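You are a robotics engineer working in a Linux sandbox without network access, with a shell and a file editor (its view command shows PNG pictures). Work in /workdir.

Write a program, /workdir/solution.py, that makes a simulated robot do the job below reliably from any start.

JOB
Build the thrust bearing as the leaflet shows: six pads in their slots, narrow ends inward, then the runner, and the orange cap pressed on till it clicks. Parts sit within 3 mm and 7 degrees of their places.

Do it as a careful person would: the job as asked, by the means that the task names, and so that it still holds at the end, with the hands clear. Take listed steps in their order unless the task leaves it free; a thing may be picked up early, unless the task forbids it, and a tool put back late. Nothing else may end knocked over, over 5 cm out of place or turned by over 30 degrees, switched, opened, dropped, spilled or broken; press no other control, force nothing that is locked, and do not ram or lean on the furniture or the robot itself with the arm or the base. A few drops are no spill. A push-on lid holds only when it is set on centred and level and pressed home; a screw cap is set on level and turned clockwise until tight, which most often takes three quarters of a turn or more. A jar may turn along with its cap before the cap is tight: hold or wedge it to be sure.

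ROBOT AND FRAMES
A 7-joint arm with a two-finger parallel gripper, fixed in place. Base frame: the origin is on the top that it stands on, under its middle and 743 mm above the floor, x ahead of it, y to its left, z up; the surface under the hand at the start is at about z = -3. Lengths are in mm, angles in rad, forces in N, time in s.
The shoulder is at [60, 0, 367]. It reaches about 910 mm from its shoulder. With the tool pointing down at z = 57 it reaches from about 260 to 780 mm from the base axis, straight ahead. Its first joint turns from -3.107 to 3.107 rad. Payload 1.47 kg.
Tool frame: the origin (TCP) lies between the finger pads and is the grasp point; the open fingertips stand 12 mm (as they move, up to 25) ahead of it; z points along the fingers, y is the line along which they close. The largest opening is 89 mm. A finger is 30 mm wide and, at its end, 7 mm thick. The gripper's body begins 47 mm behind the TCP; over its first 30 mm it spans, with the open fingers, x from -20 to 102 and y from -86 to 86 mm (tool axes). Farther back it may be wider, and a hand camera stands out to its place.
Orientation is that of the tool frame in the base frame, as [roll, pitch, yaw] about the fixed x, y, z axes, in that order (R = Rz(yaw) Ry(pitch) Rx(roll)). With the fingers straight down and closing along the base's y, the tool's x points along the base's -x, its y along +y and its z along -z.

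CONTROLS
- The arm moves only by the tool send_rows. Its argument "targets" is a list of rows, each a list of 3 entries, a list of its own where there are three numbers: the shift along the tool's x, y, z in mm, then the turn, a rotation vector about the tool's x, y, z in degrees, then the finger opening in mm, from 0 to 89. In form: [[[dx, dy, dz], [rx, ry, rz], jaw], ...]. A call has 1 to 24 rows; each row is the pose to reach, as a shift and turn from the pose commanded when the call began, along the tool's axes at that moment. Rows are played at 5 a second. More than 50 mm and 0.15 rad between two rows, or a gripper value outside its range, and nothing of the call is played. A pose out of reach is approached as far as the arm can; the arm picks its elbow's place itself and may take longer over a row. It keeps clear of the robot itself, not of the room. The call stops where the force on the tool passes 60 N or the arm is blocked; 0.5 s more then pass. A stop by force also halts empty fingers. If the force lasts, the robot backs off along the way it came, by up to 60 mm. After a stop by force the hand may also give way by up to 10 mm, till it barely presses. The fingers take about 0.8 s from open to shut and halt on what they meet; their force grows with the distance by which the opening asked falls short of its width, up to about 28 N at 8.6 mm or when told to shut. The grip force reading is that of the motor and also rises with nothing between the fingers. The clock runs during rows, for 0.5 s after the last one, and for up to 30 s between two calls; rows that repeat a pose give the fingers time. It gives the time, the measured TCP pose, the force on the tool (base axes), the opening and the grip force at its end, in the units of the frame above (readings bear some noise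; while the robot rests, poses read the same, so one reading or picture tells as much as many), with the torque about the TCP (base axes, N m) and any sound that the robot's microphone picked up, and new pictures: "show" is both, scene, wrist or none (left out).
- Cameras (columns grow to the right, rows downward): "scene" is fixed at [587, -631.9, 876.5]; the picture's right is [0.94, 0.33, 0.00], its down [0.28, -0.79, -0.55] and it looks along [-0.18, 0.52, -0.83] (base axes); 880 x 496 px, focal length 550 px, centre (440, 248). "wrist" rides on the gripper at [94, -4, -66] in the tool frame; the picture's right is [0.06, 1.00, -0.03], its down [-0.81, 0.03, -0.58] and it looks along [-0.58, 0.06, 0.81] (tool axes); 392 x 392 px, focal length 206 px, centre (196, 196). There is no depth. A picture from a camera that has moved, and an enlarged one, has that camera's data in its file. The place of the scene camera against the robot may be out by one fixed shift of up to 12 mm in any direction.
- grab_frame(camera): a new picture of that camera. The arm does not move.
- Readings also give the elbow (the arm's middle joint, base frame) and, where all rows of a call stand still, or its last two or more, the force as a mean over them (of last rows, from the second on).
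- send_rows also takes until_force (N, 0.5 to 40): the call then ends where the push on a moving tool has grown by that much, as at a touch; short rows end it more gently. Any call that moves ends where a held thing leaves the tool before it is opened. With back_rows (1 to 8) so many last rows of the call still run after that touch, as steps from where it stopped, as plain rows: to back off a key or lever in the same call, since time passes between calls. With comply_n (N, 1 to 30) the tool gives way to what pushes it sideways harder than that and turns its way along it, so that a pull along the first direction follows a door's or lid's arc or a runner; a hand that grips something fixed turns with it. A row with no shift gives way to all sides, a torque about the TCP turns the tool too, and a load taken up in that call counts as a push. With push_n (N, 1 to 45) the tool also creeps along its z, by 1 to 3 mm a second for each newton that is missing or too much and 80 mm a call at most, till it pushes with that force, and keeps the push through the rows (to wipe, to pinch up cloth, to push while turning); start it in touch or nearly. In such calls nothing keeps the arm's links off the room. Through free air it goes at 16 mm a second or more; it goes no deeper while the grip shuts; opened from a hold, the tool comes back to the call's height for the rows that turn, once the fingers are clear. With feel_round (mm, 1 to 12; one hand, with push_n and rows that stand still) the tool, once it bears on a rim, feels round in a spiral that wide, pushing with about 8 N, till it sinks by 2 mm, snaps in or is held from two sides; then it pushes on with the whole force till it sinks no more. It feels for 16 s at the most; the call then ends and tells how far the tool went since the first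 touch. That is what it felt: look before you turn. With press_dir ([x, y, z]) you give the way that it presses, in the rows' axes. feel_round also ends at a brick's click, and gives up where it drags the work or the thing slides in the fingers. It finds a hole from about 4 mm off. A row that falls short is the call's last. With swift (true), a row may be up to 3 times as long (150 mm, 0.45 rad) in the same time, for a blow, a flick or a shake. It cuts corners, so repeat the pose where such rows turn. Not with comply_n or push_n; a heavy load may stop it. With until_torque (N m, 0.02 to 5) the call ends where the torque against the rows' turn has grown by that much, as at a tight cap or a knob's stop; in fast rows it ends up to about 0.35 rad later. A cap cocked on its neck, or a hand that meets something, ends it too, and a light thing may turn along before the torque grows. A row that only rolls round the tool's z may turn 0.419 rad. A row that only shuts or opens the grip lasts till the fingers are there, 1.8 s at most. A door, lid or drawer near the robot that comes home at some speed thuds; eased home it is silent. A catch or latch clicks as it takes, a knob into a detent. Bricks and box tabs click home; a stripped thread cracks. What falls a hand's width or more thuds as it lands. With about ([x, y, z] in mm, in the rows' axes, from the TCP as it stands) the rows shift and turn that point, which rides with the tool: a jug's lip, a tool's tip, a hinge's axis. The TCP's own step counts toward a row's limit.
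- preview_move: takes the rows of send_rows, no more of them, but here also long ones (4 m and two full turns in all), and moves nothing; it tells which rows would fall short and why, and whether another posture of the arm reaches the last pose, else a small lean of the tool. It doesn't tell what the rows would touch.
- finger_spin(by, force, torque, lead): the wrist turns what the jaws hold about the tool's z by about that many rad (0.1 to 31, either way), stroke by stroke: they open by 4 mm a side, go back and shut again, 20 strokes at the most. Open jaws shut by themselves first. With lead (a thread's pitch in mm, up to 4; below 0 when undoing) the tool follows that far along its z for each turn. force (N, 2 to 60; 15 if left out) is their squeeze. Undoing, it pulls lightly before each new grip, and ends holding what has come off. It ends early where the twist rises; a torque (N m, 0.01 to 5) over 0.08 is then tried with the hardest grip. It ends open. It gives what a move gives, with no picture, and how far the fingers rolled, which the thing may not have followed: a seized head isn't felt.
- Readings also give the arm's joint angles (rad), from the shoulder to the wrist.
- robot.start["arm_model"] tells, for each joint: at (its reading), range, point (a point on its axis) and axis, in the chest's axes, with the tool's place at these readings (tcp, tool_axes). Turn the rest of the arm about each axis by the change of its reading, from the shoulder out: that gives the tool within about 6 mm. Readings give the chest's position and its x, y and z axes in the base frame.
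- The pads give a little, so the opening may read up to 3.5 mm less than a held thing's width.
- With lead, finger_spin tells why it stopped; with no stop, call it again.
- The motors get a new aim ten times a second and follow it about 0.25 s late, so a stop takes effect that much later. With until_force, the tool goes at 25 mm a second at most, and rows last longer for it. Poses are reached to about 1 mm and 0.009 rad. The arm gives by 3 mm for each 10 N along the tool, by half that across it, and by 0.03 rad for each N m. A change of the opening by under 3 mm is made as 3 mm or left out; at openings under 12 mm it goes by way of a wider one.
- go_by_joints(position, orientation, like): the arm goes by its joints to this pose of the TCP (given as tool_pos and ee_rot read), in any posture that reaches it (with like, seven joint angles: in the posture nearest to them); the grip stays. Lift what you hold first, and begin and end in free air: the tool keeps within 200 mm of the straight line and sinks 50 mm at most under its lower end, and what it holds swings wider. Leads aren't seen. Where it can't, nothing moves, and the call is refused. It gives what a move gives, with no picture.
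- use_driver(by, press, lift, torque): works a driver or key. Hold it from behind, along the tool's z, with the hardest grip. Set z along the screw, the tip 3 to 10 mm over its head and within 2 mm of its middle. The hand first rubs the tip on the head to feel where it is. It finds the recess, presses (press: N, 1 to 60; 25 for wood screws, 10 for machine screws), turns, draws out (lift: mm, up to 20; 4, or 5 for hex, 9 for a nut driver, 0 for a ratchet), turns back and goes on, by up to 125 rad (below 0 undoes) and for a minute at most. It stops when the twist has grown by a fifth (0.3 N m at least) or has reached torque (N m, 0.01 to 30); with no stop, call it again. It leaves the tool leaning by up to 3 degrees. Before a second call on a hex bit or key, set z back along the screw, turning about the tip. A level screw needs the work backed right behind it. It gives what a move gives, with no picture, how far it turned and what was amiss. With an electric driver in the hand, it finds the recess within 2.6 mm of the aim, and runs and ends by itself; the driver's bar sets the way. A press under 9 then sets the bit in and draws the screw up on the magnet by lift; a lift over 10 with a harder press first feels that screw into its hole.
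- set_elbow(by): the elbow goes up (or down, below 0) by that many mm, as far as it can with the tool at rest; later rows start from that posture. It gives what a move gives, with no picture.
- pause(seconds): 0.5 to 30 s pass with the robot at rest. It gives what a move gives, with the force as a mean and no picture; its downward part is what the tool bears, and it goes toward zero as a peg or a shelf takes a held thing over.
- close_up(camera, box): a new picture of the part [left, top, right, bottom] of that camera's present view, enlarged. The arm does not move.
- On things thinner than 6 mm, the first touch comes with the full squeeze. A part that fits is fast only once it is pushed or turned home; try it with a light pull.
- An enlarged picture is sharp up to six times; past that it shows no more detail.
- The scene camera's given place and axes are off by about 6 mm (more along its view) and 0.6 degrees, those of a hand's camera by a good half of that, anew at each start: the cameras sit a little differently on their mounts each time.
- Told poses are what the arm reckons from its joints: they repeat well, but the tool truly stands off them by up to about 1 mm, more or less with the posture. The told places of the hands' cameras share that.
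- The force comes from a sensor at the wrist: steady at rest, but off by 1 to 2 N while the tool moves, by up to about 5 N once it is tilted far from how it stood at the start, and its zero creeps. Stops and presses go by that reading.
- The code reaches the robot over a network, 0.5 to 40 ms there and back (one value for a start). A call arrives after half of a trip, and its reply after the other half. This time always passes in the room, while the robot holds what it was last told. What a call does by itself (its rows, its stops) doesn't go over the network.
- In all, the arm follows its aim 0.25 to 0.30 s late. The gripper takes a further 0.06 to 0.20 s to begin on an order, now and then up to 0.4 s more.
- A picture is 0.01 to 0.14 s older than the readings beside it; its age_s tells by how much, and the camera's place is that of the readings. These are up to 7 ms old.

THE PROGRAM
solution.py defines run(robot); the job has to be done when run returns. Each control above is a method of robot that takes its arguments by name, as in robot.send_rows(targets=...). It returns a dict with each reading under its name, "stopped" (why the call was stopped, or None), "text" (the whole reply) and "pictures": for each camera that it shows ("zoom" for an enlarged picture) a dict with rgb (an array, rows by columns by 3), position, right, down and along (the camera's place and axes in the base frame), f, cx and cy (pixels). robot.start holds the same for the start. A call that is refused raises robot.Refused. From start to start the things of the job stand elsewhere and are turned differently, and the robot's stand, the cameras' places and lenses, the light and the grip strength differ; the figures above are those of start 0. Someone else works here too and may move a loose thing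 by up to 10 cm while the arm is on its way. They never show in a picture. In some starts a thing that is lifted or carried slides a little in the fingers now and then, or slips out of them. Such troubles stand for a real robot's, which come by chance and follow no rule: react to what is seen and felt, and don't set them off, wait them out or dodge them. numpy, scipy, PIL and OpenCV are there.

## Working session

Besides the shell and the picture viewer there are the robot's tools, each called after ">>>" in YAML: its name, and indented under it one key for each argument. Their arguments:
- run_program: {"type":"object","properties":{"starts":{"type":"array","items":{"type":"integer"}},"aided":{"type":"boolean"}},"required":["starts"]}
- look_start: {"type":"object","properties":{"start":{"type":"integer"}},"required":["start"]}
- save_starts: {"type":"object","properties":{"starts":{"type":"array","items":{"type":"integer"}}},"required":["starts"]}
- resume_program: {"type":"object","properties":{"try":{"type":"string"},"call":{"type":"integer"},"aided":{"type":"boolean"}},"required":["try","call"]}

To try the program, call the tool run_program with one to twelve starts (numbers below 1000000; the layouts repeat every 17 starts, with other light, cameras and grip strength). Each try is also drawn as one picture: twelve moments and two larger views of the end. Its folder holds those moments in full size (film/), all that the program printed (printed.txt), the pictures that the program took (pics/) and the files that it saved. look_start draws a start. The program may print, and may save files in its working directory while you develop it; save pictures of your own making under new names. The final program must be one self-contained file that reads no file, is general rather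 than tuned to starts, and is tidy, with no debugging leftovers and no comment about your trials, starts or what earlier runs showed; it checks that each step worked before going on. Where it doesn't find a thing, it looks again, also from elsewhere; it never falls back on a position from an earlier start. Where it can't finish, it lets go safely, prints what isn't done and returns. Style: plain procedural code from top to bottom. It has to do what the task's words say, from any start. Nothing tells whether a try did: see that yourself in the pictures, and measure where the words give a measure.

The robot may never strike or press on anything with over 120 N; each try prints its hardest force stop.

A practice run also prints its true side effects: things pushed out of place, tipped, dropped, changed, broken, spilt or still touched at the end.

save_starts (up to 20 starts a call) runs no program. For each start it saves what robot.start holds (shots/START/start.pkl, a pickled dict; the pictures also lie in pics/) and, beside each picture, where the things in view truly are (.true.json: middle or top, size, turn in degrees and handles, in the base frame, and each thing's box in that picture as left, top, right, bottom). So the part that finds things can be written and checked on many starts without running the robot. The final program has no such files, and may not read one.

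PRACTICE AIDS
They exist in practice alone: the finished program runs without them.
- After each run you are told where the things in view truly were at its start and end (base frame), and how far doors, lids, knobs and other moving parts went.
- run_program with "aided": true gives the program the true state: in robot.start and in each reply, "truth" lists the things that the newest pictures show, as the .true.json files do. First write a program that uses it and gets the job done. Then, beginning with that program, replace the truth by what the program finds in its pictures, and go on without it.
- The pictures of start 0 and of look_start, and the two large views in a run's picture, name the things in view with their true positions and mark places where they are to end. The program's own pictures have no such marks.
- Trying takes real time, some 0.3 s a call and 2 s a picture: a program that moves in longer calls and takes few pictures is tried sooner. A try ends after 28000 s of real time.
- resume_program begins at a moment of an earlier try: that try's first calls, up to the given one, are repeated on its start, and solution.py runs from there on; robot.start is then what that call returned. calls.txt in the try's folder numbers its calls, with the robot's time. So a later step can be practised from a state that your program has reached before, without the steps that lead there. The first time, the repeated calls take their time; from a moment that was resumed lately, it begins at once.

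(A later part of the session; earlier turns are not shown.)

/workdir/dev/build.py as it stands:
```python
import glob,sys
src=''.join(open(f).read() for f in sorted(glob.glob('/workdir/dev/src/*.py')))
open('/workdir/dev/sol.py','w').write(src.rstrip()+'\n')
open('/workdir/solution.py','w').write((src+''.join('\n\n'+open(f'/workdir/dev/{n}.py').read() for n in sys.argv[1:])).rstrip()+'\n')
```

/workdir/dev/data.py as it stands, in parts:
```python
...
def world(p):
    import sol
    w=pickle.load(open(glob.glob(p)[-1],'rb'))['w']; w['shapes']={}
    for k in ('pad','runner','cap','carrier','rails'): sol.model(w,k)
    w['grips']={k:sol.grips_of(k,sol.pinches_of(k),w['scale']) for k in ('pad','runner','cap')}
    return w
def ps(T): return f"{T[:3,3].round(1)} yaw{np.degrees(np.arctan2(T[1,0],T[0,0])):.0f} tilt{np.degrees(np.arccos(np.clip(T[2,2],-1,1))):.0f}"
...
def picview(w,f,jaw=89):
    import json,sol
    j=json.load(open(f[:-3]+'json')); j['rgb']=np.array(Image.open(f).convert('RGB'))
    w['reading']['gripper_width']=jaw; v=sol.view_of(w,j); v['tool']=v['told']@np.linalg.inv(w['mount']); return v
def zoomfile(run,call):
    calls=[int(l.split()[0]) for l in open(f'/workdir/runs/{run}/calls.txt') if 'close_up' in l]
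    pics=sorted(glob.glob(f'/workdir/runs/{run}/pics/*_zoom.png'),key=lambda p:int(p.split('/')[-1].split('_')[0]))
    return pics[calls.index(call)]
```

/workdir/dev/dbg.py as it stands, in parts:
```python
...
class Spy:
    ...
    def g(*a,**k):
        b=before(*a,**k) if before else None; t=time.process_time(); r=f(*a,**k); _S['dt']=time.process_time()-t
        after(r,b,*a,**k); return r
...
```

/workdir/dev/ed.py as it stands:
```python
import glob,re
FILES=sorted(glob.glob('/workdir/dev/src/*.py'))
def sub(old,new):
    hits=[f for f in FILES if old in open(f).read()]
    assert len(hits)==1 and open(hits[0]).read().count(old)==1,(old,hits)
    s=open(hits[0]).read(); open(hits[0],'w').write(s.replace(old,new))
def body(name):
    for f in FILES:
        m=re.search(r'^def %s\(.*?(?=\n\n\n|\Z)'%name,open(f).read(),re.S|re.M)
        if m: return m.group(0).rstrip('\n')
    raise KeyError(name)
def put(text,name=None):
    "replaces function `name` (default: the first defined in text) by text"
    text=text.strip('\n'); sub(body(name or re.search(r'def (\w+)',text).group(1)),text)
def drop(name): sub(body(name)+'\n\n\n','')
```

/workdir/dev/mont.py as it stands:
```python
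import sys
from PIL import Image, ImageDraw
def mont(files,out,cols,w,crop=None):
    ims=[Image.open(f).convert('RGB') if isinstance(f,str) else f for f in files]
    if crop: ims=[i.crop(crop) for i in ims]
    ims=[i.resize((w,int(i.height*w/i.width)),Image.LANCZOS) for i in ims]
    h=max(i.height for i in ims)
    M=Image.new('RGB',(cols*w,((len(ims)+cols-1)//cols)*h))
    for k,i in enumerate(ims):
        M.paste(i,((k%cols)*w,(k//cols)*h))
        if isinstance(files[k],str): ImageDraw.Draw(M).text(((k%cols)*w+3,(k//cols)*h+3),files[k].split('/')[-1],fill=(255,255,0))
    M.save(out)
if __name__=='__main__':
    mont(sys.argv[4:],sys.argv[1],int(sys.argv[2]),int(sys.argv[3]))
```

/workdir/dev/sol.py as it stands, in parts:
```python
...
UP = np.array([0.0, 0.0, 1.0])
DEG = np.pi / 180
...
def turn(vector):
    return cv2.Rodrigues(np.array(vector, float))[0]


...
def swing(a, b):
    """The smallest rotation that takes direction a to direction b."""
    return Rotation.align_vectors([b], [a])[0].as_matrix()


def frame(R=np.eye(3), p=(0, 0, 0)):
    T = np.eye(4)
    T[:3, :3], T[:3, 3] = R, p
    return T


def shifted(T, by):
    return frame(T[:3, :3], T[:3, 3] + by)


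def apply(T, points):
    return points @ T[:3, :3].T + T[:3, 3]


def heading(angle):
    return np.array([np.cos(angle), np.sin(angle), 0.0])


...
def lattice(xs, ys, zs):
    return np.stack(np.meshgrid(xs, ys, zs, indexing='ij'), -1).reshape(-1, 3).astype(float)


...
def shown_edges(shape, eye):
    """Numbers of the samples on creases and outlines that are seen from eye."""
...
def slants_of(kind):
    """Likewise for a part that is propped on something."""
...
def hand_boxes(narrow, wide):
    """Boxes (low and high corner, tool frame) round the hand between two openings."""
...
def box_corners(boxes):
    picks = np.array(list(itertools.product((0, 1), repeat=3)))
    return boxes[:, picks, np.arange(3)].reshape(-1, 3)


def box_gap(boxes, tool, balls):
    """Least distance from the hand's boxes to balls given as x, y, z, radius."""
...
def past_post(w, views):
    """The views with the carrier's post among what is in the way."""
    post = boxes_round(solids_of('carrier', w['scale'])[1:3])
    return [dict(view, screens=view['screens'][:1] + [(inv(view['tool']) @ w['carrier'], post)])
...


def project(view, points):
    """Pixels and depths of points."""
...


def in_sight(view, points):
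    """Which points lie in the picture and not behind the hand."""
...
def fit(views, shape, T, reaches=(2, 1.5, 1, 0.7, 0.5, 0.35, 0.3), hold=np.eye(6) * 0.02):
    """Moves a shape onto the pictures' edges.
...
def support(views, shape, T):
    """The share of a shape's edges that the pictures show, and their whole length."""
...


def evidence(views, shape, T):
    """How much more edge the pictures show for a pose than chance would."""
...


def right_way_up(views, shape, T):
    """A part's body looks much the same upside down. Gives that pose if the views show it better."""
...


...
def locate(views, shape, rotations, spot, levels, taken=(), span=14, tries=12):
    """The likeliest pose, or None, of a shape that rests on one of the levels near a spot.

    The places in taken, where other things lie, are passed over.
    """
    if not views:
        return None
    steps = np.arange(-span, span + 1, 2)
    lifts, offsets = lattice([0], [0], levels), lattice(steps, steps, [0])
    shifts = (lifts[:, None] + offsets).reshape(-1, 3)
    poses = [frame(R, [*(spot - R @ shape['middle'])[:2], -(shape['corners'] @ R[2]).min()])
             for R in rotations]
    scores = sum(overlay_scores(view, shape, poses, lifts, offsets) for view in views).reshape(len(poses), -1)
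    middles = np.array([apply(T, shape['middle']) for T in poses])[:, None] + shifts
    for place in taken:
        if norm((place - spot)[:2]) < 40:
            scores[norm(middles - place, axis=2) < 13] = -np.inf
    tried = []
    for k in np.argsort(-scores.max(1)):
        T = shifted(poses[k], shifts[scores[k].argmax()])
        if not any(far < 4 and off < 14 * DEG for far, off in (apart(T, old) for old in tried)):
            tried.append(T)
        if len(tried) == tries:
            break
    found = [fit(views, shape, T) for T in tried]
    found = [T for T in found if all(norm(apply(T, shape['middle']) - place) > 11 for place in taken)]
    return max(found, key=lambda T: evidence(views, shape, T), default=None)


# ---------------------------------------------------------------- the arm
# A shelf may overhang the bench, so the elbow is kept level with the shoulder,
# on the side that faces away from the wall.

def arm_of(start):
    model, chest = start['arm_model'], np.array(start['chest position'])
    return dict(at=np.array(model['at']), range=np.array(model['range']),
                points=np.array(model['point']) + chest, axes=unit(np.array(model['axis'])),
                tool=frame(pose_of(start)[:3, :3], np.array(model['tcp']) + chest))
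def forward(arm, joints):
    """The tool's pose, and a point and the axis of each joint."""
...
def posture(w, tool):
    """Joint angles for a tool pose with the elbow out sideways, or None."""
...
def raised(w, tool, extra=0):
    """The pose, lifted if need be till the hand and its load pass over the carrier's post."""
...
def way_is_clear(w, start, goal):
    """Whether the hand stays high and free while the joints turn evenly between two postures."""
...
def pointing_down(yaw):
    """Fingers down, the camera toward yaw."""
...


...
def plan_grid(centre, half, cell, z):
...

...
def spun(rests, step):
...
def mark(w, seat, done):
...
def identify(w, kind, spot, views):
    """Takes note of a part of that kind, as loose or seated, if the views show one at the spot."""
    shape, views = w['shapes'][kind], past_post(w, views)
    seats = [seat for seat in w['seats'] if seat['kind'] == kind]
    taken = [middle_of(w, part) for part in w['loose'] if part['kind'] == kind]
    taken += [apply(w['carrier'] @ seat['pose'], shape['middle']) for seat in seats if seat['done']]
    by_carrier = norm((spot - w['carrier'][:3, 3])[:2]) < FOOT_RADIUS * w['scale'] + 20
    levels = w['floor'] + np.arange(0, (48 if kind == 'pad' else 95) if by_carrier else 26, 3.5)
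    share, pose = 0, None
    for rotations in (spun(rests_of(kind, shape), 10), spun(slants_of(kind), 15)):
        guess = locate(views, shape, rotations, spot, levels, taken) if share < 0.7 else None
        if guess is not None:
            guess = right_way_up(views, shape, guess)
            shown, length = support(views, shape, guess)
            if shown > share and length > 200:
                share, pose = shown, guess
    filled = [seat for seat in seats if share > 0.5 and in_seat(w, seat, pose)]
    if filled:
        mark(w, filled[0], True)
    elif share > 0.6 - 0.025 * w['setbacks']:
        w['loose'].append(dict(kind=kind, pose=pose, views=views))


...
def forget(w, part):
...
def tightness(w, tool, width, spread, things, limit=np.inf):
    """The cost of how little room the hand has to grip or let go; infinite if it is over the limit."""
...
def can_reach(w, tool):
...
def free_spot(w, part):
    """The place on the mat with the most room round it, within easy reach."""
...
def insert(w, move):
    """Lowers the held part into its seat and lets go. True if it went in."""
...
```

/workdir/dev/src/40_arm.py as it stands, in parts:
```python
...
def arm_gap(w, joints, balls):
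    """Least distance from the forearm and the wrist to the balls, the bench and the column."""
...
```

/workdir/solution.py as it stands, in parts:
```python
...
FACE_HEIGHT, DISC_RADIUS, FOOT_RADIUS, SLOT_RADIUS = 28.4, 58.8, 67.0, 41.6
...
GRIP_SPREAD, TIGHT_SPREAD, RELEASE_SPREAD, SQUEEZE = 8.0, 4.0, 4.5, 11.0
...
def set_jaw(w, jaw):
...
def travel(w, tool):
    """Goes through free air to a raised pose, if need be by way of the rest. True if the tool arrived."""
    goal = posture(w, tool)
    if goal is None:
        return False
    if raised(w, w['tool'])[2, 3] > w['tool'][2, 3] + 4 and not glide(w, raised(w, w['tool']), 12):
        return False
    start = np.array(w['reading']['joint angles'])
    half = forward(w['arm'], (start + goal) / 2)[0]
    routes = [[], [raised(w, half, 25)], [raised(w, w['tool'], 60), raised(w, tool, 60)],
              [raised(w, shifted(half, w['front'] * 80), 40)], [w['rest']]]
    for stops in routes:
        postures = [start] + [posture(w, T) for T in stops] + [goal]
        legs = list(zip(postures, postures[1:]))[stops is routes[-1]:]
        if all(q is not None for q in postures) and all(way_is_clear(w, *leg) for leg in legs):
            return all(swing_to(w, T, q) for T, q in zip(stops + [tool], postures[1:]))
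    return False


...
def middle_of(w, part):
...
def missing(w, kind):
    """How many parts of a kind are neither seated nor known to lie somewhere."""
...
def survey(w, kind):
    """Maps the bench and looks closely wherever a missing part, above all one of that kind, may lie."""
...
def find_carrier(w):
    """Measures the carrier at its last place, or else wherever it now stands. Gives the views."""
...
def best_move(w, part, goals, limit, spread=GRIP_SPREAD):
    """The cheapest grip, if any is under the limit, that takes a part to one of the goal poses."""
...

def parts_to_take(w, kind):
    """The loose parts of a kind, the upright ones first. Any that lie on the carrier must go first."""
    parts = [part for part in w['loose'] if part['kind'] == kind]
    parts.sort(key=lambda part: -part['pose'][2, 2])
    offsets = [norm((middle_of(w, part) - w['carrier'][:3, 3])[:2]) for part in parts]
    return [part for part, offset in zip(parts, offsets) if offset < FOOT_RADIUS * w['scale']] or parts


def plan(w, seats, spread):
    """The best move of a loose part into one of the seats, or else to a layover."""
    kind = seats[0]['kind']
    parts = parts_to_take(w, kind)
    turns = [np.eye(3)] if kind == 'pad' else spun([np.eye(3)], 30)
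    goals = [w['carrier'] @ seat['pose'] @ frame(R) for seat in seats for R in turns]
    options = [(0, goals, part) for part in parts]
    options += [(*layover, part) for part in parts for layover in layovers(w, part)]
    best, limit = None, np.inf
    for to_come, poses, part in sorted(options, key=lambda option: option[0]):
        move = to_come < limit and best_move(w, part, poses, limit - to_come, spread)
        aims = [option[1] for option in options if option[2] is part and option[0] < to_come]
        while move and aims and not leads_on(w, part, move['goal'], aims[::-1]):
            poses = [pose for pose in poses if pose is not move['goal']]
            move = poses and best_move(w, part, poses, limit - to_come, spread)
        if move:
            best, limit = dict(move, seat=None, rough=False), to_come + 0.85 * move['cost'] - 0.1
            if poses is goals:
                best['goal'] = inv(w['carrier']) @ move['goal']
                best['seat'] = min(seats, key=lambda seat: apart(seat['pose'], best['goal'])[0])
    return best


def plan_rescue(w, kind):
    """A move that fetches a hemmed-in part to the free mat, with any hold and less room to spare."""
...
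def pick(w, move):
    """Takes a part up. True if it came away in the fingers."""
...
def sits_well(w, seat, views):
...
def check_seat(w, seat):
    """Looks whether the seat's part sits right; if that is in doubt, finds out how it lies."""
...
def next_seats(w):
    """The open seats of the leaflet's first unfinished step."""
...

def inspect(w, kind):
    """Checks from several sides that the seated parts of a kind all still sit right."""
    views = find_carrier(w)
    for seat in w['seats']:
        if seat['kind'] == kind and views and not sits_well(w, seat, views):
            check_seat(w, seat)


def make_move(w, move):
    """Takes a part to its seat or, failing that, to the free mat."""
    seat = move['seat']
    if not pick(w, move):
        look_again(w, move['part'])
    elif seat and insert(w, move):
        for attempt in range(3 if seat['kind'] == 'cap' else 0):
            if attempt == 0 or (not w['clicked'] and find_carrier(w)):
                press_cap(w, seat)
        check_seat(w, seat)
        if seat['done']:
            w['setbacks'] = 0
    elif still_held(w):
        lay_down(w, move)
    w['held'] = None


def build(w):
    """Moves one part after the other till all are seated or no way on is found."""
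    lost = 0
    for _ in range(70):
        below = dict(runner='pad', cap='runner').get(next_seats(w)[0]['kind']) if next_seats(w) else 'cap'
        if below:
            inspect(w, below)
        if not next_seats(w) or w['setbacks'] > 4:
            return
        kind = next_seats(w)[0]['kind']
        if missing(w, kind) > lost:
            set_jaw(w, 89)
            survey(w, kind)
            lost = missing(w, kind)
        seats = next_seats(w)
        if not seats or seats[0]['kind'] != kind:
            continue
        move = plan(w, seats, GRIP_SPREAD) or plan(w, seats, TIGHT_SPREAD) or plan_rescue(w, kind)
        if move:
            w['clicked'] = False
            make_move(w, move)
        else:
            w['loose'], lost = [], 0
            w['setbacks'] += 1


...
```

```bash
cd /workdir && export OMP_NUM_THREADS=1 OPENBLAS_NUM_THREADS=1 && python3 dev/build.py && cat > dev/t10.py <<'E'
import sys; sys.path.insert(0,'/workdir/dev')
from data import *
import sol
from sol import *
import collections
def upright(T): return frame(swing(T[:3,2],-UP)@T[:3,:3],T[:3,3])
for dump in ('021_start16/d794_plan.pkl','021_start3/d491_plan.pkl'):
    w=world('/workdir/runs/'+dump); g=np.random.default_rng(0)
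    w['reading']['gripper_width']=42
    w['held']=dict(kind='pad',grip=inv(w['grips']['pad']['tool'][0]),width=42)
    spot=free_spot(w,None)
    def rnd(at,lo):
        while 1:
            R=turn(heading(g.uniform(0,6.28))*g.uniform(lo,65)*DEG)@pointing_down(g.uniform(0,6.28))
            T=frame(R,at+25*UP)
            if apply(T,box_corners(hand_boxes(42,46)))[:,2].min()>w['floor'] and can_reach(w,T) and np.isfinite(tightness(w,T,42,4,np.zeros((1,4)))): return raised(w,T)
    C=collections.Counter()
    for k in range(120):
        A=rnd(spot,20); B=rnd(spot if k%2 else w['carrier'][:3,3]+42*heading(g.uniform(0,6.28)),20)
        start,goal=posture(w,A),posture(w,B)
        if start is None or goal is None: C['nopost']+=1; continue
        half=forward(w['arm'],(start+goal)/2)[0]
        routes=[[],[raised(w,half,25)],[raised(w,A,60),raised(w,B,60)],[raised(w,shifted(half,w['front']*80),40)],
          [raised(w,upright(A),25),raised(w,upright(B),25)],
          [raised(w,upright(A),25),w['rest'],raised(w,upright(B),25)],
          [raised(w,A,110),raised(w,B,110)],[w['rest']]]
        o=''
        for stops in routes:
            P=[start]+[posture(w,T) for T in stops]+[goal]
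            o+='-' if any(q is None for q in P) else '1' if all(way_is_clear(w,*l) for l in zip(P,P[1:])) else '0'
        C[o if '1' not in o[:4] else 'ok']+=1
    print(C)
E
python3 dev/t10.py
```

```text
Counter({'ok': 72, '00000010': 39, '00000011': 5, '00000000': 4})
Counter({'ok': 108, '00000010': 7, '00001110': 3, 'nopost': 1, '00000000': 1})
```

```bash
cd /workdir && export OMP_NUM_THREADS=1 OPENBLAS_NUM_THREADS=1 && cat >> dev/t10.py <<'E'
    if 1:
        why=collections.Counter()
        for k in range(60):
            A=rnd(spot,20); B=rnd(spot if k%2 else w['carrier'][:3,3]+42*heading(g.uniform(0,6.28)),20)
            start,goal=posture(w,A),posture(w,B)
            if start is None or goal is None: continue
            boxes=hand_boxes(42,42); r=set()
            for q in np.linspace(start,goal,12):
                T=forward(w['arm'],q)[0]
                if raised(w,T)[2,3]>T[2,3]+10: r.add('low')
                if box_gap(boxes,T,w['room'])<0: r.add('hand')
                if arm_gap(w,q,w['room'])<-25: r.add('arm')
            why[tuple(sorted(r))]+=1
        print(why, spot, w['carrier'][:3,3], len(w['clutter']), w['mat'][:3,3], w['mat half'])
        c=w['clutter']; print(c[norm((c-spot)[:,:2],axis=1)<260][::9,:2].round().tolist())
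E
python3 dev/t10.py
```

```text
Counter({'ok': 72, '00000010': 39, '00000011': 5, '00000000': 4})
Counter({('low',): 48, (): 12}) [480.   -70.    -4.95] [503.28 192.66  22.65] 1929 [447.45  70.04  -4.95] [258.26 348.53]
[[310.0, -264.0], [422.0, -306.0], [394.0, -306.0], [422.0, -278.0], [394.0, -278.0], [436.0, -306.0]]
Counter({'ok': 108, '00000010': 7, '00001110': 3, 'nopost': 1, '00000000': 1})
Counter({('low',): 46, (): 14}) [ 302.   -182.     -3.78] [518.43 -59.89  26.19] 1029 [429.42 -94.61  -3.78] [258.55 348.47]
[]
```

```bash
cd /workdir && export OMP_NUM_THREADS=1 OPENBLAS_NUM_THREADS=1 && cat > /tmp/e1.py <<'E'
import sys; sys.path.insert(0,'/workdir/dev')
from ed import *
sub("""    routes = [[], [raised(w, half, 25)], [raised(w, w['tool'], 60), raised(w, tool, 60)],
              [raised(w, shifted(half, w['front'] * 80), 40)], [w['rest']]]
""","""    higher = [[raised(w, w['tool'], extra), raised(w, tool, extra)] for extra in (60, 110, 160)]
    routes = [[], [raised(w, half, 25)], *higher, [raised(w, shifted(half, w['front'] * 80), 40)], [w['rest']]]
""")
put('''def inspect(w, kind):
    """Checks from several sides that the seated parts of a kind all still sit right."""
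    seats, views = [seat for seat in w['seats'] if seat['kind'] == kind], find_carrier(w)
    for seat in seats:
        if views and not sits_well(w, seat, views):
            check_seat(w, seat)
    return all(seat['done'] for seat in seats)
''')
put('''def build(w):
    """Moves one part after the other till all are seated or no way on is found."""
    lost = 0
    for _ in range(70):
        if w['setbacks'] > 4 or (not next_seats(w) and inspect(w, 'cap')):
            return
        kind = next_seats(w)[0]['kind']
        if missing(w, kind) > lost:
            set_jaw(w, 89)
            survey(w, kind)
            lost = missing(w, kind)
        seats = next_seats(w)
        if not seats or seats[0]['kind'] != kind:
            continue
        move = plan(w, seats, GRIP_SPREAD) or plan(w, seats, TIGHT_SPREAD) or plan_rescue(w, kind)
        if not move:
            w['loose'], lost = [], 0
            w['setbacks'] += 1
        elif kind == 'pad' or not move['seat'] or inspect(w, 'pad' if kind == 'runner' else 'runner'):
            make_move(w, move)
''')
sub("""    seat = move['seat']
    if not pick(w, move):""","""    seat, w['clicked'] = move['seat'], False
    if not pick(w, move):""")
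put('''def on_carrier(w, part):
    return norm((middle_of(w, part) - w['carrier'][:3, 3])[:2]) < FOOT_RADIUS * w['scale']


def parts_to_take(w, kind):
    """The loose parts of a kind, the upright ones first. Any that lie on the carrier must go first."""
    parts = [part for part in w['loose'] if part['kind'] == kind]
    parts.sort(key=lambda part: -part['pose'][2, 2])
    return [part for part in parts if on_carrier(w, part)] or parts
''','parts_to_take')
sub('''    """The best move of a loose part into one of the seats, or else to a layover."""
''','''    """The best move of a loose part into one of the seats, or else to a layover.

    A runner that lies askew on the pads goes to the mat first, so that they can be checked.
    """
''')
sub("""        move = to_come < limit and best_move(w, part, poses, limit - to_come, spread)
        aims =""","""        barred = poses is goals and kind == 'runner' and on_carrier(w, part)
        move = to_come < limit and not barred and best_move(w, part, poses, limit - to_come, spread)
        aims =""")
E
python3 /tmp/e1.py && python3 dev/build.py && python3 dev/lint.py; awk 'length>112' solution.py; sed -i 's/\[raised(w,A,110),raised(w,B,110)\],/[raised(w,A,110),raised(w,B,110)],[raised(w,A,160),raised(w,B,160)],/; s/    if 1:/    if 0:/' dev/t10.py; python3 dev/t10.py
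```

```text
unused: []
long lines: [724]
Counter({'ok': 72, '000000110': 30, '0000001-0': 9, '000000111': 4, '000000010': 4, '0000001-1': 1})
Counter({'ok': 108, '000000110': 5, '0000111-0': 3, '0000001-0': 2, 'nopost': 1, '000000010': 1})
```

```bash
cd /workdir && cat dev/t9.py; grep -n close_up runs/021_start3/calls.txt | awk '$1+0>0' | awk -F: '{print $2}' | awk '$1>600 && $1<640'; cat dev/lint.py
```

```text
# random dropped poses (crude settling on a height map): is there a plan?
from data import *
import sol; from sol import *
import time
from multiprocessing import Pool
w=world(sys.argv[1]); w['held']=None; w['setbacks']=0; w['failed']=[]
where=sys.argv[2]; kind=sys.argv[4] if len(sys.argv)>4 else 'pad'
sh=w['shapes'][kind]; skin=skin_of(sh,2.5); mass=sh['middle']+([1.5,0,4] if kind=='pad' else 0)
C=w['carrier'][:3,3]; base=list(w['loose'])
foot=np.array([r*heading(a)-14*UP for a in np.arange(0,6.28,0.02) for r in (60,62,64,66)])*w['scale']
P=np.vstack([w['boards'],apply(w['carrier'],np.vstack([w['shapes']['carrier']['skin'],foot]))]+[apply(p['pose'],w['shapes'][p['kind']]['skin']) for p in base])
H=np.full((1400,1400),w['floor']); ij=np.round(P[:,:2]-C[:2]+700).astype(int); np.maximum.at(H,tuple(ij.T),P[:,2]); H=ndimage.grey_closing(H,6)
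def height(R,xy):
    Q=(skin-mass)@R.T; ij=np.round(Q[:,:2]+xy-C[:2]+700).astype(int); return (H[tuple(ij.T)]-Q[:,2]).max()
def settle(seed):
    g=np.random.default_rng(seed); R=Rotation.random(random_state=seed).as_matrix()
    pads=[p for p in base if p['kind']=='pad']
    if where=='pads': xy=pads[g.integers(len(pads))]['pose'][:2,3]+g.normal(size=2)*35
    elif where=='carrier': xy=C[:2]+g.normal(size=2)*45
    else:
        while True:
            xy=C[:2]+g.uniform(-450,450,2); q=np.r_[xy,0]
            if beyond_mat(w,q)<30 and not on_leaflet(w,q+15*-w['front']) and not within(q,(150,200),(0,45)): break
    z=height(R,xy)
    for k in range(1500):
        R2=turn(g.normal(size=3)*0.04)@R; xy2=xy+g.normal(size=2)*0.5; z2=height(R2,xy2)
        if z2<z-0.15*norm(xy2-xy): R,xy,z=R2,xy2,z2
    return frame(R,np.r_[xy,z]-R@mass)
def job(seed):
    part=dict(kind=kind,pose=settle(seed)); w['loose']=[dict(p,kind='x'+p['kind']) if p['kind']==kind else p for p in base]+[part]; w['shapes']['x'+kind]=sh
    t=time.process_time(); m=best_move(w,part,layovers(w,part)[-1][1],np.inf,4); r=m or plan_rescue(w,kind); t=time.process_time()-t
    why=''
    if not r:
        why='things' if not plan_rescue(dict(w,room=w['room'][:1]+[0,0,900,0]),kind) else 'room'
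    return seed,part['pose'],bool(m),r and (round(r['width']),round(r['cost'],1)),t,why
res=Pool(2).map(job,eval(sys.argv[3]),1)
print(where,'none:',sum(not r[3] for r in res),'rescued',sum(bool(r[3]) and not r[2] for r in res),'of',len(res),'tmax',round(max(r[4] for r in res)))
for s,T,m,r,t,why in res:
    if not m: print(s,ps(T),T[2,:3].round(1),'r',round(norm((T[:3,3]-C)[:2])),'leaf',apply(inv(w['leaflet']),T[:3,3])[:2].round(),'mat',round(beyond_mat(w,T[:3,3])),f'{t:.0f}s',r and (r[0],float(r[1])),why)
601 883.0 s close_up
607 894.8 s close_up
610 901.9 s close_up
613 905.3 s close_up
614 908.7 s close_up
615 909.2 s close_up
618 911.1 s close_up
621 914.6 s close_up
624 921.8 s close_up
627 927.3 s close_up
630 930.6 s close_up
633 934.2 s close_up
import symtable,builtins,sys,ast
p=sys.argv[1] if len(sys.argv)>1 else '/workdir/solution.py'
src=open(p).read(); top=symtable.symtable(src,p,'exec')
defined={s.get_name() for s in top.get_symbols() if s.is_assigned() or s.is_imported() or s.is_namespace()}|set(dir(builtins))
used=set()
def walk(t):
    for s in t.get_symbols():
        if s.is_referenced() and (s.is_global() or t is top):
            used.add(s.get_name())
            if s.get_name() not in defined: print('UNDEFINED',s.get_name(),'in',t.get_name())
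    for c in t.get_children(): walk(c)
walk(top)
print('unused:',sorted(defined-used-set(dir(builtins))-{'run'}))
tree=ast.parse(src); sigs={}
for f in tree.body:
    if isinstance(f,ast.FunctionDef):
        sigs[f.name]=f.args
        loads={n.id for n in ast.walk(f) if isinstance(n,ast.Name) and isinstance(n.ctx,ast.Load)}
        stores={n.id for n in ast.walk(f) if isinstance(n,ast.Name) and isinstance(n.ctx,ast.Store)}|{a.arg for a in f.args.args}
        if stores-loads-{'_'}: print('unused local',f.name,stores-loads-{'_'})
for n in ast.walk(tree):
    if isinstance(n,ast.Call) and isinstance(n.func,ast.Name) and n.func.id in sigs and not any(isinstance(a,ast.Starred) for a in n.args):
        a=sigs[n.func.id]; k=len(n.args)+sum(x.arg in [y.arg for y in a.args] for x in n.keywords)
        if not a.vararg and not len(a.args)-len(a.defaults)<=k<=len(a.args): print('ARGS',n.func.id,n.lineno)
print('long lines:',[i+1 for i,l in enumerate(open('/workdir/dev/sol.py')) if len(l)>111])
```

```bash
cd /workdir && export OMP_NUM_THREADS=1 OPENBLAS_NUM_THREADS=1 && cat > /tmp/e2.py <<'E'
import sys; sys.path.insert(0,'/workdir/dev')
from ed import *
sub("""    higher = [[raised(w, w['tool'], extra), raised(w, tool, extra)] for extra in (60, 110, 160)]
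    routes = [[], [raised(w, half, 25)], *higher, [raised(w, shifted(half, w['front'] * 80), 40)], [w['rest']]]
""","""    routes = [[], [raised(w, half, 25)],
              *[[raised(w, w['tool'], extra), raised(w, tool, extra)] for extra in (60, 110, 160)],
              [raised(w, shifted(half, w['front'] * 80), 40)], [w['rest']]]
""")
E
python3 /tmp/e2.py && python3 dev/build.py && python3 dev/lint.py; cat > /tmp/t.py <<'E'
import sys; sys.path.insert(0,'/workdir/dev')
from data import *
import sol; from sol import *
import time
w=world('/workdir/runs/021_start3/d748_plan.pkl'); w['held']=None; w['setbacks']=0
for s in w['seats'][:6]: mark(w,s,True)
views=[picview(w,zoomfile('021_start3',c)) for c in (627,630,633)]
centre=w['carrier'][:3,3]
spots=plan_grid(centre,78,26,centre[2]).reshape(-1,3)
for spot in sorted(spots,key=lambda s:norm(s-centre))[:37]:
    if missing(w,'runner'):
        t=time.time(); identify(w,'runner',spot,views); print(spot,missing(w,'runner'),round(time.time()-t))
p=w['loose'][-1]; print(p['kind'],ps(p['pose']),p['pose'][:3,2],support(p['views'],w['shapes']['runner'],p['pose']),middle_of(w,p))
for sp in (8,4):
    t=time.time(); m=plan(w,next_seats(w),sp); print(m and (m['cost'],m['seat'] is not None,ps(m['goal']),ps(p['pose']@m['grip'])),time.time()-t)
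E
python3 /tmp/t.py
```

```text
unused: []
long lines: []
[518.57 -60.    26.19] 1 5
[492.57 -60.    26.19] 1 6
[518.57 -86.    26.19] 1 6
[518.57 -34.    26.19] 1 6
[544.57 -60.    26.19] 1 6
[492.57 -86.    26.19] 1 5
[492.57 -34.    26.19] 1 5
[544.57 -86.    26.19] 1 5
[544.57 -34.    26.19] 1 5
[466.57 -60.    26.19] 1 5
[ 518.57 -112.     26.19] 1 5
[518.57  -8.    26.19] 1 5
[570.57 -60.    26.19] 1 5
[466.57 -86.    26.19] 1 4
[466.57 -34.    26.19] 1 5
[ 492.57 -112.     26.19] 1 4
[492.57  -8.    26.19] 1 4
[ 544.57 -112.     26.19] 1 5
[544.57  -8.    26.19] 1 5
[570.57 -86.    26.19] 1 4
[570.57 -34.    26.19] 1 4
[ 466.57 -112.     26.19] 1 5
[466.57  -8.    26.19] 1 5
[ 570.57 -112.     26.19] 1 5
[570.57  -8.    26.19] 1 5
[440.57 -60.    26.19] 1 5
[ 518.57 -138.     26.19] 1 5
[518.57  18.    26.19] 1 5
[596.57 -60.    26.19] 1 5
[440.57 -86.    26.19] 1 4
[440.57 -34.    26.19] 1 4
[ 492.57 -138.     26.19] 1 4
[492.57  18.    26.19] 1 4
[ 544.57 -138.     26.19] 1 4
[544.57  18.    26.19] 1 4
[596.57 -86.    26.19] 1 4
[596.57 -34.    26.19] 1 4
cap [661.5 -56.    6.6] yaw72 tilt0 [0. 0. 1.] (np.float64(0.2243863917786419), np.float64(1214.5901293062443)) [661.48 -56.01  15.09]
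None 0.00016069412231445312
None 0.00012731552124023438
```

```bash
cd /workdir && export OMP_NUM_THREADS=1 OPENBLAS_NUM_THREADS=1 && cat > /tmp/t.py <<'E'
import sys; sys.path.insert(0,'/workdir/dev')
from data import *
import sol; from sol import *
import time
w=world('/workdir/runs/021_start3/d748_plan.pkl'); w['held']=None; w['setbacks']=0
for s in w['seats'][:6]: mark(w,s,True)
views=past_post(w,[picview(w,zoomfile('021_start3',c),26) for c in (627,630,633)])
sh=w['shapes']['runner']; spot=np.array([544.,-60,26])
levels = w['floor'] + np.arange(0, 95, 3.5)
T=locate(views,sh,spun(slants_of('runner'),15),spot,levels)
print(ps(T),T[:3,2],support(views,sh,T),apply(T,sh['middle']))
ims=[]
for v in views:
    im=Image.fromarray(v['rgb']); d=ImageDraw.Draw(im); P=apply(T,sh['points'][shown_edges(sh,apply(inv(T),v['camera'][:3,3]))])
    for u,x in project(v,P[in_sight(v,P)])[0]: d.ellipse([u-.5,x-.5,u+1.5,x+1.5],fill=(255,0,0))
    ims.append(np.array(im))
Image.fromarray(np.hstack(ims)).save('/tmp/a.png')
E
python3 /tmp/t.py
```

```text
[536.4 -64.5  71.7] yaw-30 tilt37 [ 0.56 -0.23  0.8 ] (np.float64(0.7831511544890076), np.float64(2757.6981927622705)) [546.19 -68.43  85.68]
```

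View /tmp/a.png

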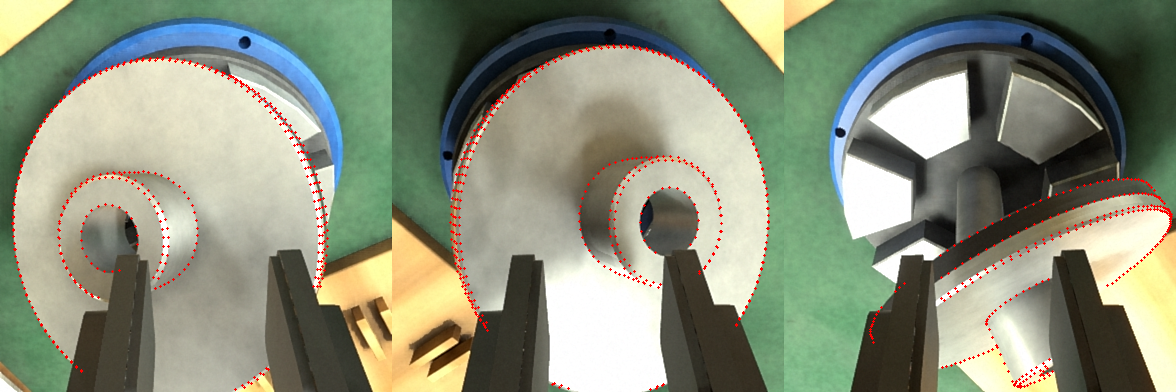

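```bash
cd /workdir && export OMP_NUM_THREADS=1 OPENBLAS_NUM_THREADS=1 && cat > /tmp/t.py <<'E'
import sys; sys.path.insert(0,'/workdir/dev')
from data import *
import sol; from sol import *
import time
w=world('/workdir/runs/021_start3/d748_plan.pkl'); w['held']=None; w['setbacks']=0
for s in w['seats'][:6]: mark(w,s,True)
print([(p['kind'],ps(p['pose'])) for p in w['loose']])
for jaw in (26,89):
    views=past_post(w,[picview(w,zoomfile('021_start3',c),jaw) for c in (627,630,633)])
    sh=w['shapes']['runner']; spot=np.array([544.,-60,26])
    levels = w['floor'] + np.arange(0, 95, 3.5)
    T=locate(views,sh,spun(slants_of('runner'),15),spot,levels)
    print(ps(T),T[:3,2],support(views,sh,T),apply(T,sh['middle']))
    T=right_way_up(views,sh,T);print(ps(T),support(views,sh,T))
    identify(w,'runner',spot,views); print(missing(w,'runner'))
    if jaw==26:
        p=w['loose'][-1]
        for sp in (8,4):
            t=time.time(); m=plan(w,next_seats(w),sp); print(m and (m['cost'],m['seat'] is not None,ps(m['goal']),ps(p['pose']@m['grip'])),time.time()-t)
        forget(w,p)
E
python3 /tmp/t.py
```

```text
[('cap', '[661.5 -56.    6.6] yaw72 tilt0')]
[536.4 -64.5  71.7] yaw-30 tilt37 [ 0.56 -0.23  0.8 ] (np.float64(0.7831511544890076), np.float64(2757.6981927622705)) [546.19 -68.43  85.68]
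[536.4 -64.5  71.7] yaw-30 tilt37 (np.float64(0.7831511544890076), np.float64(2757.6981927622705))
0
(np.float64(0.8877050781004724), False, '[ 452.  -272.    -3.8] yaw-30 tilt0', '[558.  -73.  104.9] yaw-28 tilt163') 0.06482315063476562
(np.float64(0.8877050781004724), False, '[ 452.  -272.    -3.8] yaw-30 tilt0', '[558.  -73.  104.9] yaw-28 tilt163') 0.06161785125732422
[536.4 -64.5  71.3] yaw-29 tilt37 [ 0.56 -0.23  0.8 ] (np.float64(0.6440623901652054), np.float64(3397.5133788884445)) [546.15 -68.56  85.3 ]
[536.4 -64.5  71.3] yaw-29 tilt37 (np.float64(0.6440623901652054), np.float64(3397.5133788884445))
0
```

```bash
cd /workdir && export OMP_NUM_THREADS=1 OPENBLAS_NUM_THREADS=1 && cat > /tmp/t.py <<'E'
import sys; sys.path.insert(0,'/workdir/dev')
from data import *
import sol; from sol import *
import time
w=world('/workdir/runs/021_start3/d748_plan.pkl'); w['held']=None; w['setbacks']=0
for s in w['seats'][:6]: mark(w,s,True)
sh=w['shapes']['runner'];levels = w['floor'] + np.arange(0, 95, 3.5)
for calls in ((627,630,633),(607,610,613)):
  for jaw in (26,89):
    views=past_post(w,[picview(w,zoomfile('021_start3',c),jaw) for c in calls])
    o=[]
    for spot in ([544.57,-60,26.19],[540,-63,26],[552,-75,26],[535,-70,26]):
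        T=locate(views,sh,spun(slants_of('runner'),15),np.array(spot),levels); o.append(round(float(support(views,sh,T)[0]),2))
    for yaw in (4,7.5):
        T=locate(views,sh,[turn(UP*yaw*DEG)@R for R in spun(slants_of('runner'),15)],np.array(spot),levels); o.append(round(float(support(views,sh,T)[0]),2))
    print(calls,jaw,o)
E
python3 /tmp/t.py
```

```text
(627, 630, 633) 26 [0.77, 0.79, 0.68, 0.79, 0.48, 0.57]
(627, 630, 633) 89 [0.55, 0.67, 0.61, 0.57, 0.42, 0.45]
(607, 610, 613) 26 [0.4, 0.78, 0.72, 0.78, 0.44, 0.78]
(607, 610, 613) 89 [0.34, 0.63, 0.49, 0.63, 0.38, 0.53]
```

```bash
cd /workdir && export OMP_NUM_THREADS=1 OPENBLAS_NUM_THREADS=1 && cat > /tmp/t.py <<'E'
import sys; sys.path.insert(0,'/workdir/dev')
from data import *
import sol; from sol import *
import time
w=world('/workdir/runs/021_start3/d748_plan.pkl'); w['held']=None; w['setbacks']=0
for s in w['seats'][:6]: mark(w,s,True)
sh=w['shapes']['runner'];levels = w['floor'] + np.arange(0, 95, 3.5)
S=lambda T: round(float(support(views,sh,T)[0]),2)
for calls in ((627,630,633),(607,610,613)):
    views=past_post(w,[picview(w,zoomfile('021_start3',c),26) for c in calls])
    for spot,yaw in (([544.57,-60,26.19],0),([552,-75,26],0),([535,-70,26],4),([535,-70,26],7.5),([540,-60,26],10)):
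        T=locate(views,sh,[turn(UP*yaw*DEG)@R for R in spun(slants_of('runner'),15)],np.array(spot),levels)
        A=fit(views,sh,T); B=fit(views,sh,A)
        print(calls,yaw,S(T),S(A),S(B),'wide',S(fit(views,sh,fit(views,sh,T,[4,4,3,3]))),'2x8',S(fit(views,sh,fit(views,sh,T,[2]*8))))
E
python3 /tmp/t.py
```

```text
(627, 630, 633) 0 0.77 0.78 0.78 wide 0.78 2x8 0.78
(627, 630, 633) 0 0.68 0.78 0.78 wide 0.79 2x8 0.79
(627, 630, 633) 4 0.48 0.51 0.52 wide 0.52 2x8 0.52
(627, 630, 633) 7.5 0.57 0.78 0.78 wide 0.79 2x8 0.78
(627, 630, 633) 10 0.78 0.79 0.79 wide 0.78 2x8 0.79
(607, 610, 613) 0 0.4 0.42 0.43 wide 0.41 2x8 0.44
(607, 610, 613) 0 0.72 0.78 0.78 wide 0.78 2x8 0.78
(607, 610, 613) 4 0.44 0.52 0.78 wide 0.78 2x8 0.78
(607, 610, 613) 7.5 0.78 0.78 0.78 wide 0.78 2x8 0.78
(607, 610, 613) 10 0.39 0.53 0.64 wide 0.78 2x8 0.78
```

```bash
cd /workdir && export OMP_NUM_THREADS=1 OPENBLAS_NUM_THREADS=1 && sed -i "s/spun(slants_of('runner'),15)/spun(slants_of('runner'),8)/; s/,'wide'.*$/)/" /tmp/t.py && time python3 /tmp/t.py
```

```text
(627, 630, 633) 0 0.78 0.79 0.79
(627, 630, 633) 0 0.78 0.78 0.78
(627, 630, 633) 4 0.49 0.79 0.79
(627, 630, 633) 7.5 0.55 0.79 0.78
(627, 630, 633) 10 0.78 0.78 0.78
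(607, 610, 613) 0 0.53 0.61 0.78
(607, 610, 613) 0 0.78 0.78 0.78
(607, 610, 613) 4 0.43 0.51 0.78
(607, 610, 613) 7.5 0.37 0.44 0.44
(607, 610, 613) 10 0.4 0.41 0.42
real	1m23.203s
user	1m22.305s
sys	0m0.851s
```

```bash
cd /workdir && export OMP_NUM_THREADS=1 OPENBLAS_NUM_THREADS=1 && cat > /tmp/t.py <<'E'
import sys; sys.path.insert(0,'/workdir/dev')
from data import *
import sol; from sol import *
import time
from multiprocessing import Pool
w=world('/workdir/runs/021_start3/d748_plan.pkl'); w['held']=None; w['setbacks']=0
for s in w['seats'][:6]: mark(w,s,True)
sh=w['shapes']['runner'];levels = w['floor'] + np.arange(0, 95, 3.5)
def job(calls):
    S=lambda T: round(float(support(views,sh,T)[0]),2)
    views=past_post(w,[picview(w,zoomfile('021_start3',c),26) for c in calls])
    for spot,yaw in (([544.57,-60,26.19],0),([552,-75,26],0),([535,-70,26],4),([535,-70,26],7.5),([540,-60,26],10),([519,-60,26],3)):
        rot=[turn(UP*yaw*DEG)@R for R in spun(slants_of('runner'),15)]
        T=locate(views,sh,rot,np.array(spot),levels)
        A=locate(views,sh,rot,apply(T,sh['middle']),levels,span=6)
        near=[turn(v*DEG)@T[:3,:3] for v in lattice(range(-9,10,3),range(-9,10,3),[0])]
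        B=locate(views,sh,near,apply(T,sh['middle']),apply(T,sh['corners'])[:,2].min()+np.arange(-16,17,2),span=8)
        print(calls,yaw,S(T),ps(T),'again',S(A),S(fit(views,sh,A)),'near',S(B),S(fit(views,sh,B)),flush=True)
Pool(2).map(job,((627,630,633),(607,610,613)))
E
time python3 /tmp/t.py
```

```text
(607, 610, 613) 0 0.4 [538.9 -65.6  74.4] yaw-28 tilt30 again 0.41 0.42 near 0.78 0.78
(627, 630, 633) 0 0.77 [536.4 -64.5  71.7] yaw-31 tilt37 again 0.78 0.79 near 0.78 0.78
(607, 610, 613) 0 0.72 [536.6 -64.1  71.7] yaw-33 tilt37 again 0.78 0.78 near 0.78 0.78
(627, 630, 633) 0 0.68 [536.3 -64.2  71.7] yaw-14 tilt37 again 0.78 0.79 near 0.78 0.78
(607, 610, 613) 4 0.44 [539.5 -66.2  74.5] yaw-25 tilt32 again 0.78 0.78 near 0.78 0.78
(627, 630, 633) 4 0.48 [535.9 -63.7  68.8] yaw-11 tilt36 again 0.79 0.78 near 0.79 0.79
(607, 610, 613) 7.5 0.78 [536.5 -64.3  71.7] yaw-24 tilt37 again 0.78 0.78 near 0.78 0.78
(627, 630, 633) 7.5 0.57 [536.7 -63.8  71.3] yaw-22 tilt37 again 0.78 0.78 near 0.78 0.78
(607, 610, 613) 10 0.39 [535.7 -66.1  74.8] yaw-19 tilt37 again 0.78 0.78 near 0.79 0.78
(627, 630, 633) 10 0.78 [536.4 -64.5  71.7] yaw-20 tilt37 again 0.78 0.78 near 0.79 0.79
(607, 610, 613) 3 0.35 [513.4 -59.5   6.8] yaw-27 tilt6 again 0.35 0.35 near 0.37 0.37
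(627, 630, 633) 3 0.27 [531.1 -46.7   8. ] yaw-71 tilt13 again 0.25 0.29 near 0.28 0.29
real	0m49.279s
user	1m35.570s
sys	0m0.651s
```

```bash
cd /workdir && export OMP_NUM_THREADS=1 OPENBLAS_NUM_THREADS=1 && cat > /tmp/e3.py <<'E'
import sys; sys.path.insert(0,'/workdir/dev')
from ed import *
sub("""    return max(found, key=lambda T: evidence(views, shape, T), default=None)
""",'''    return max(found, key=lambda T: evidence(views, shape, T), default=None)


def locate_near(views, shape, T):
    """Searches more finely round a pose; a wide part that is a few degrees off fits the wrong edges."""
    tilts = np.arange(-9, 10, 3) * DEG
    rotations = [turn(tilt) @ T[:3, :3] for tilt in lattice(tilts, tilts, [0])]
    levels = apply(T, shape['corners'])[:, 2].min() + np.arange(-16, 17, 2)
    near = locate(views, shape, rotations, apply(T, shape['middle']), levels, span=8)
    return max(T, near, key=lambda pose: evidence(views, shape, pose))
''')
sub("""            guess = right_way_up(views, shape, guess)
""","""            guess = locate_near(views, shape, guess) if kind == 'runner' else guess
            guess = right_way_up(views, shape, guess)
""")
E
python3 /tmp/e3.py && python3 dev/build.py dbg && python3 dev/lint.py
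```

```text
unused: ['empties']
unused local _ident {'r'}
unused local _twin {'b'}
long lines: []
```

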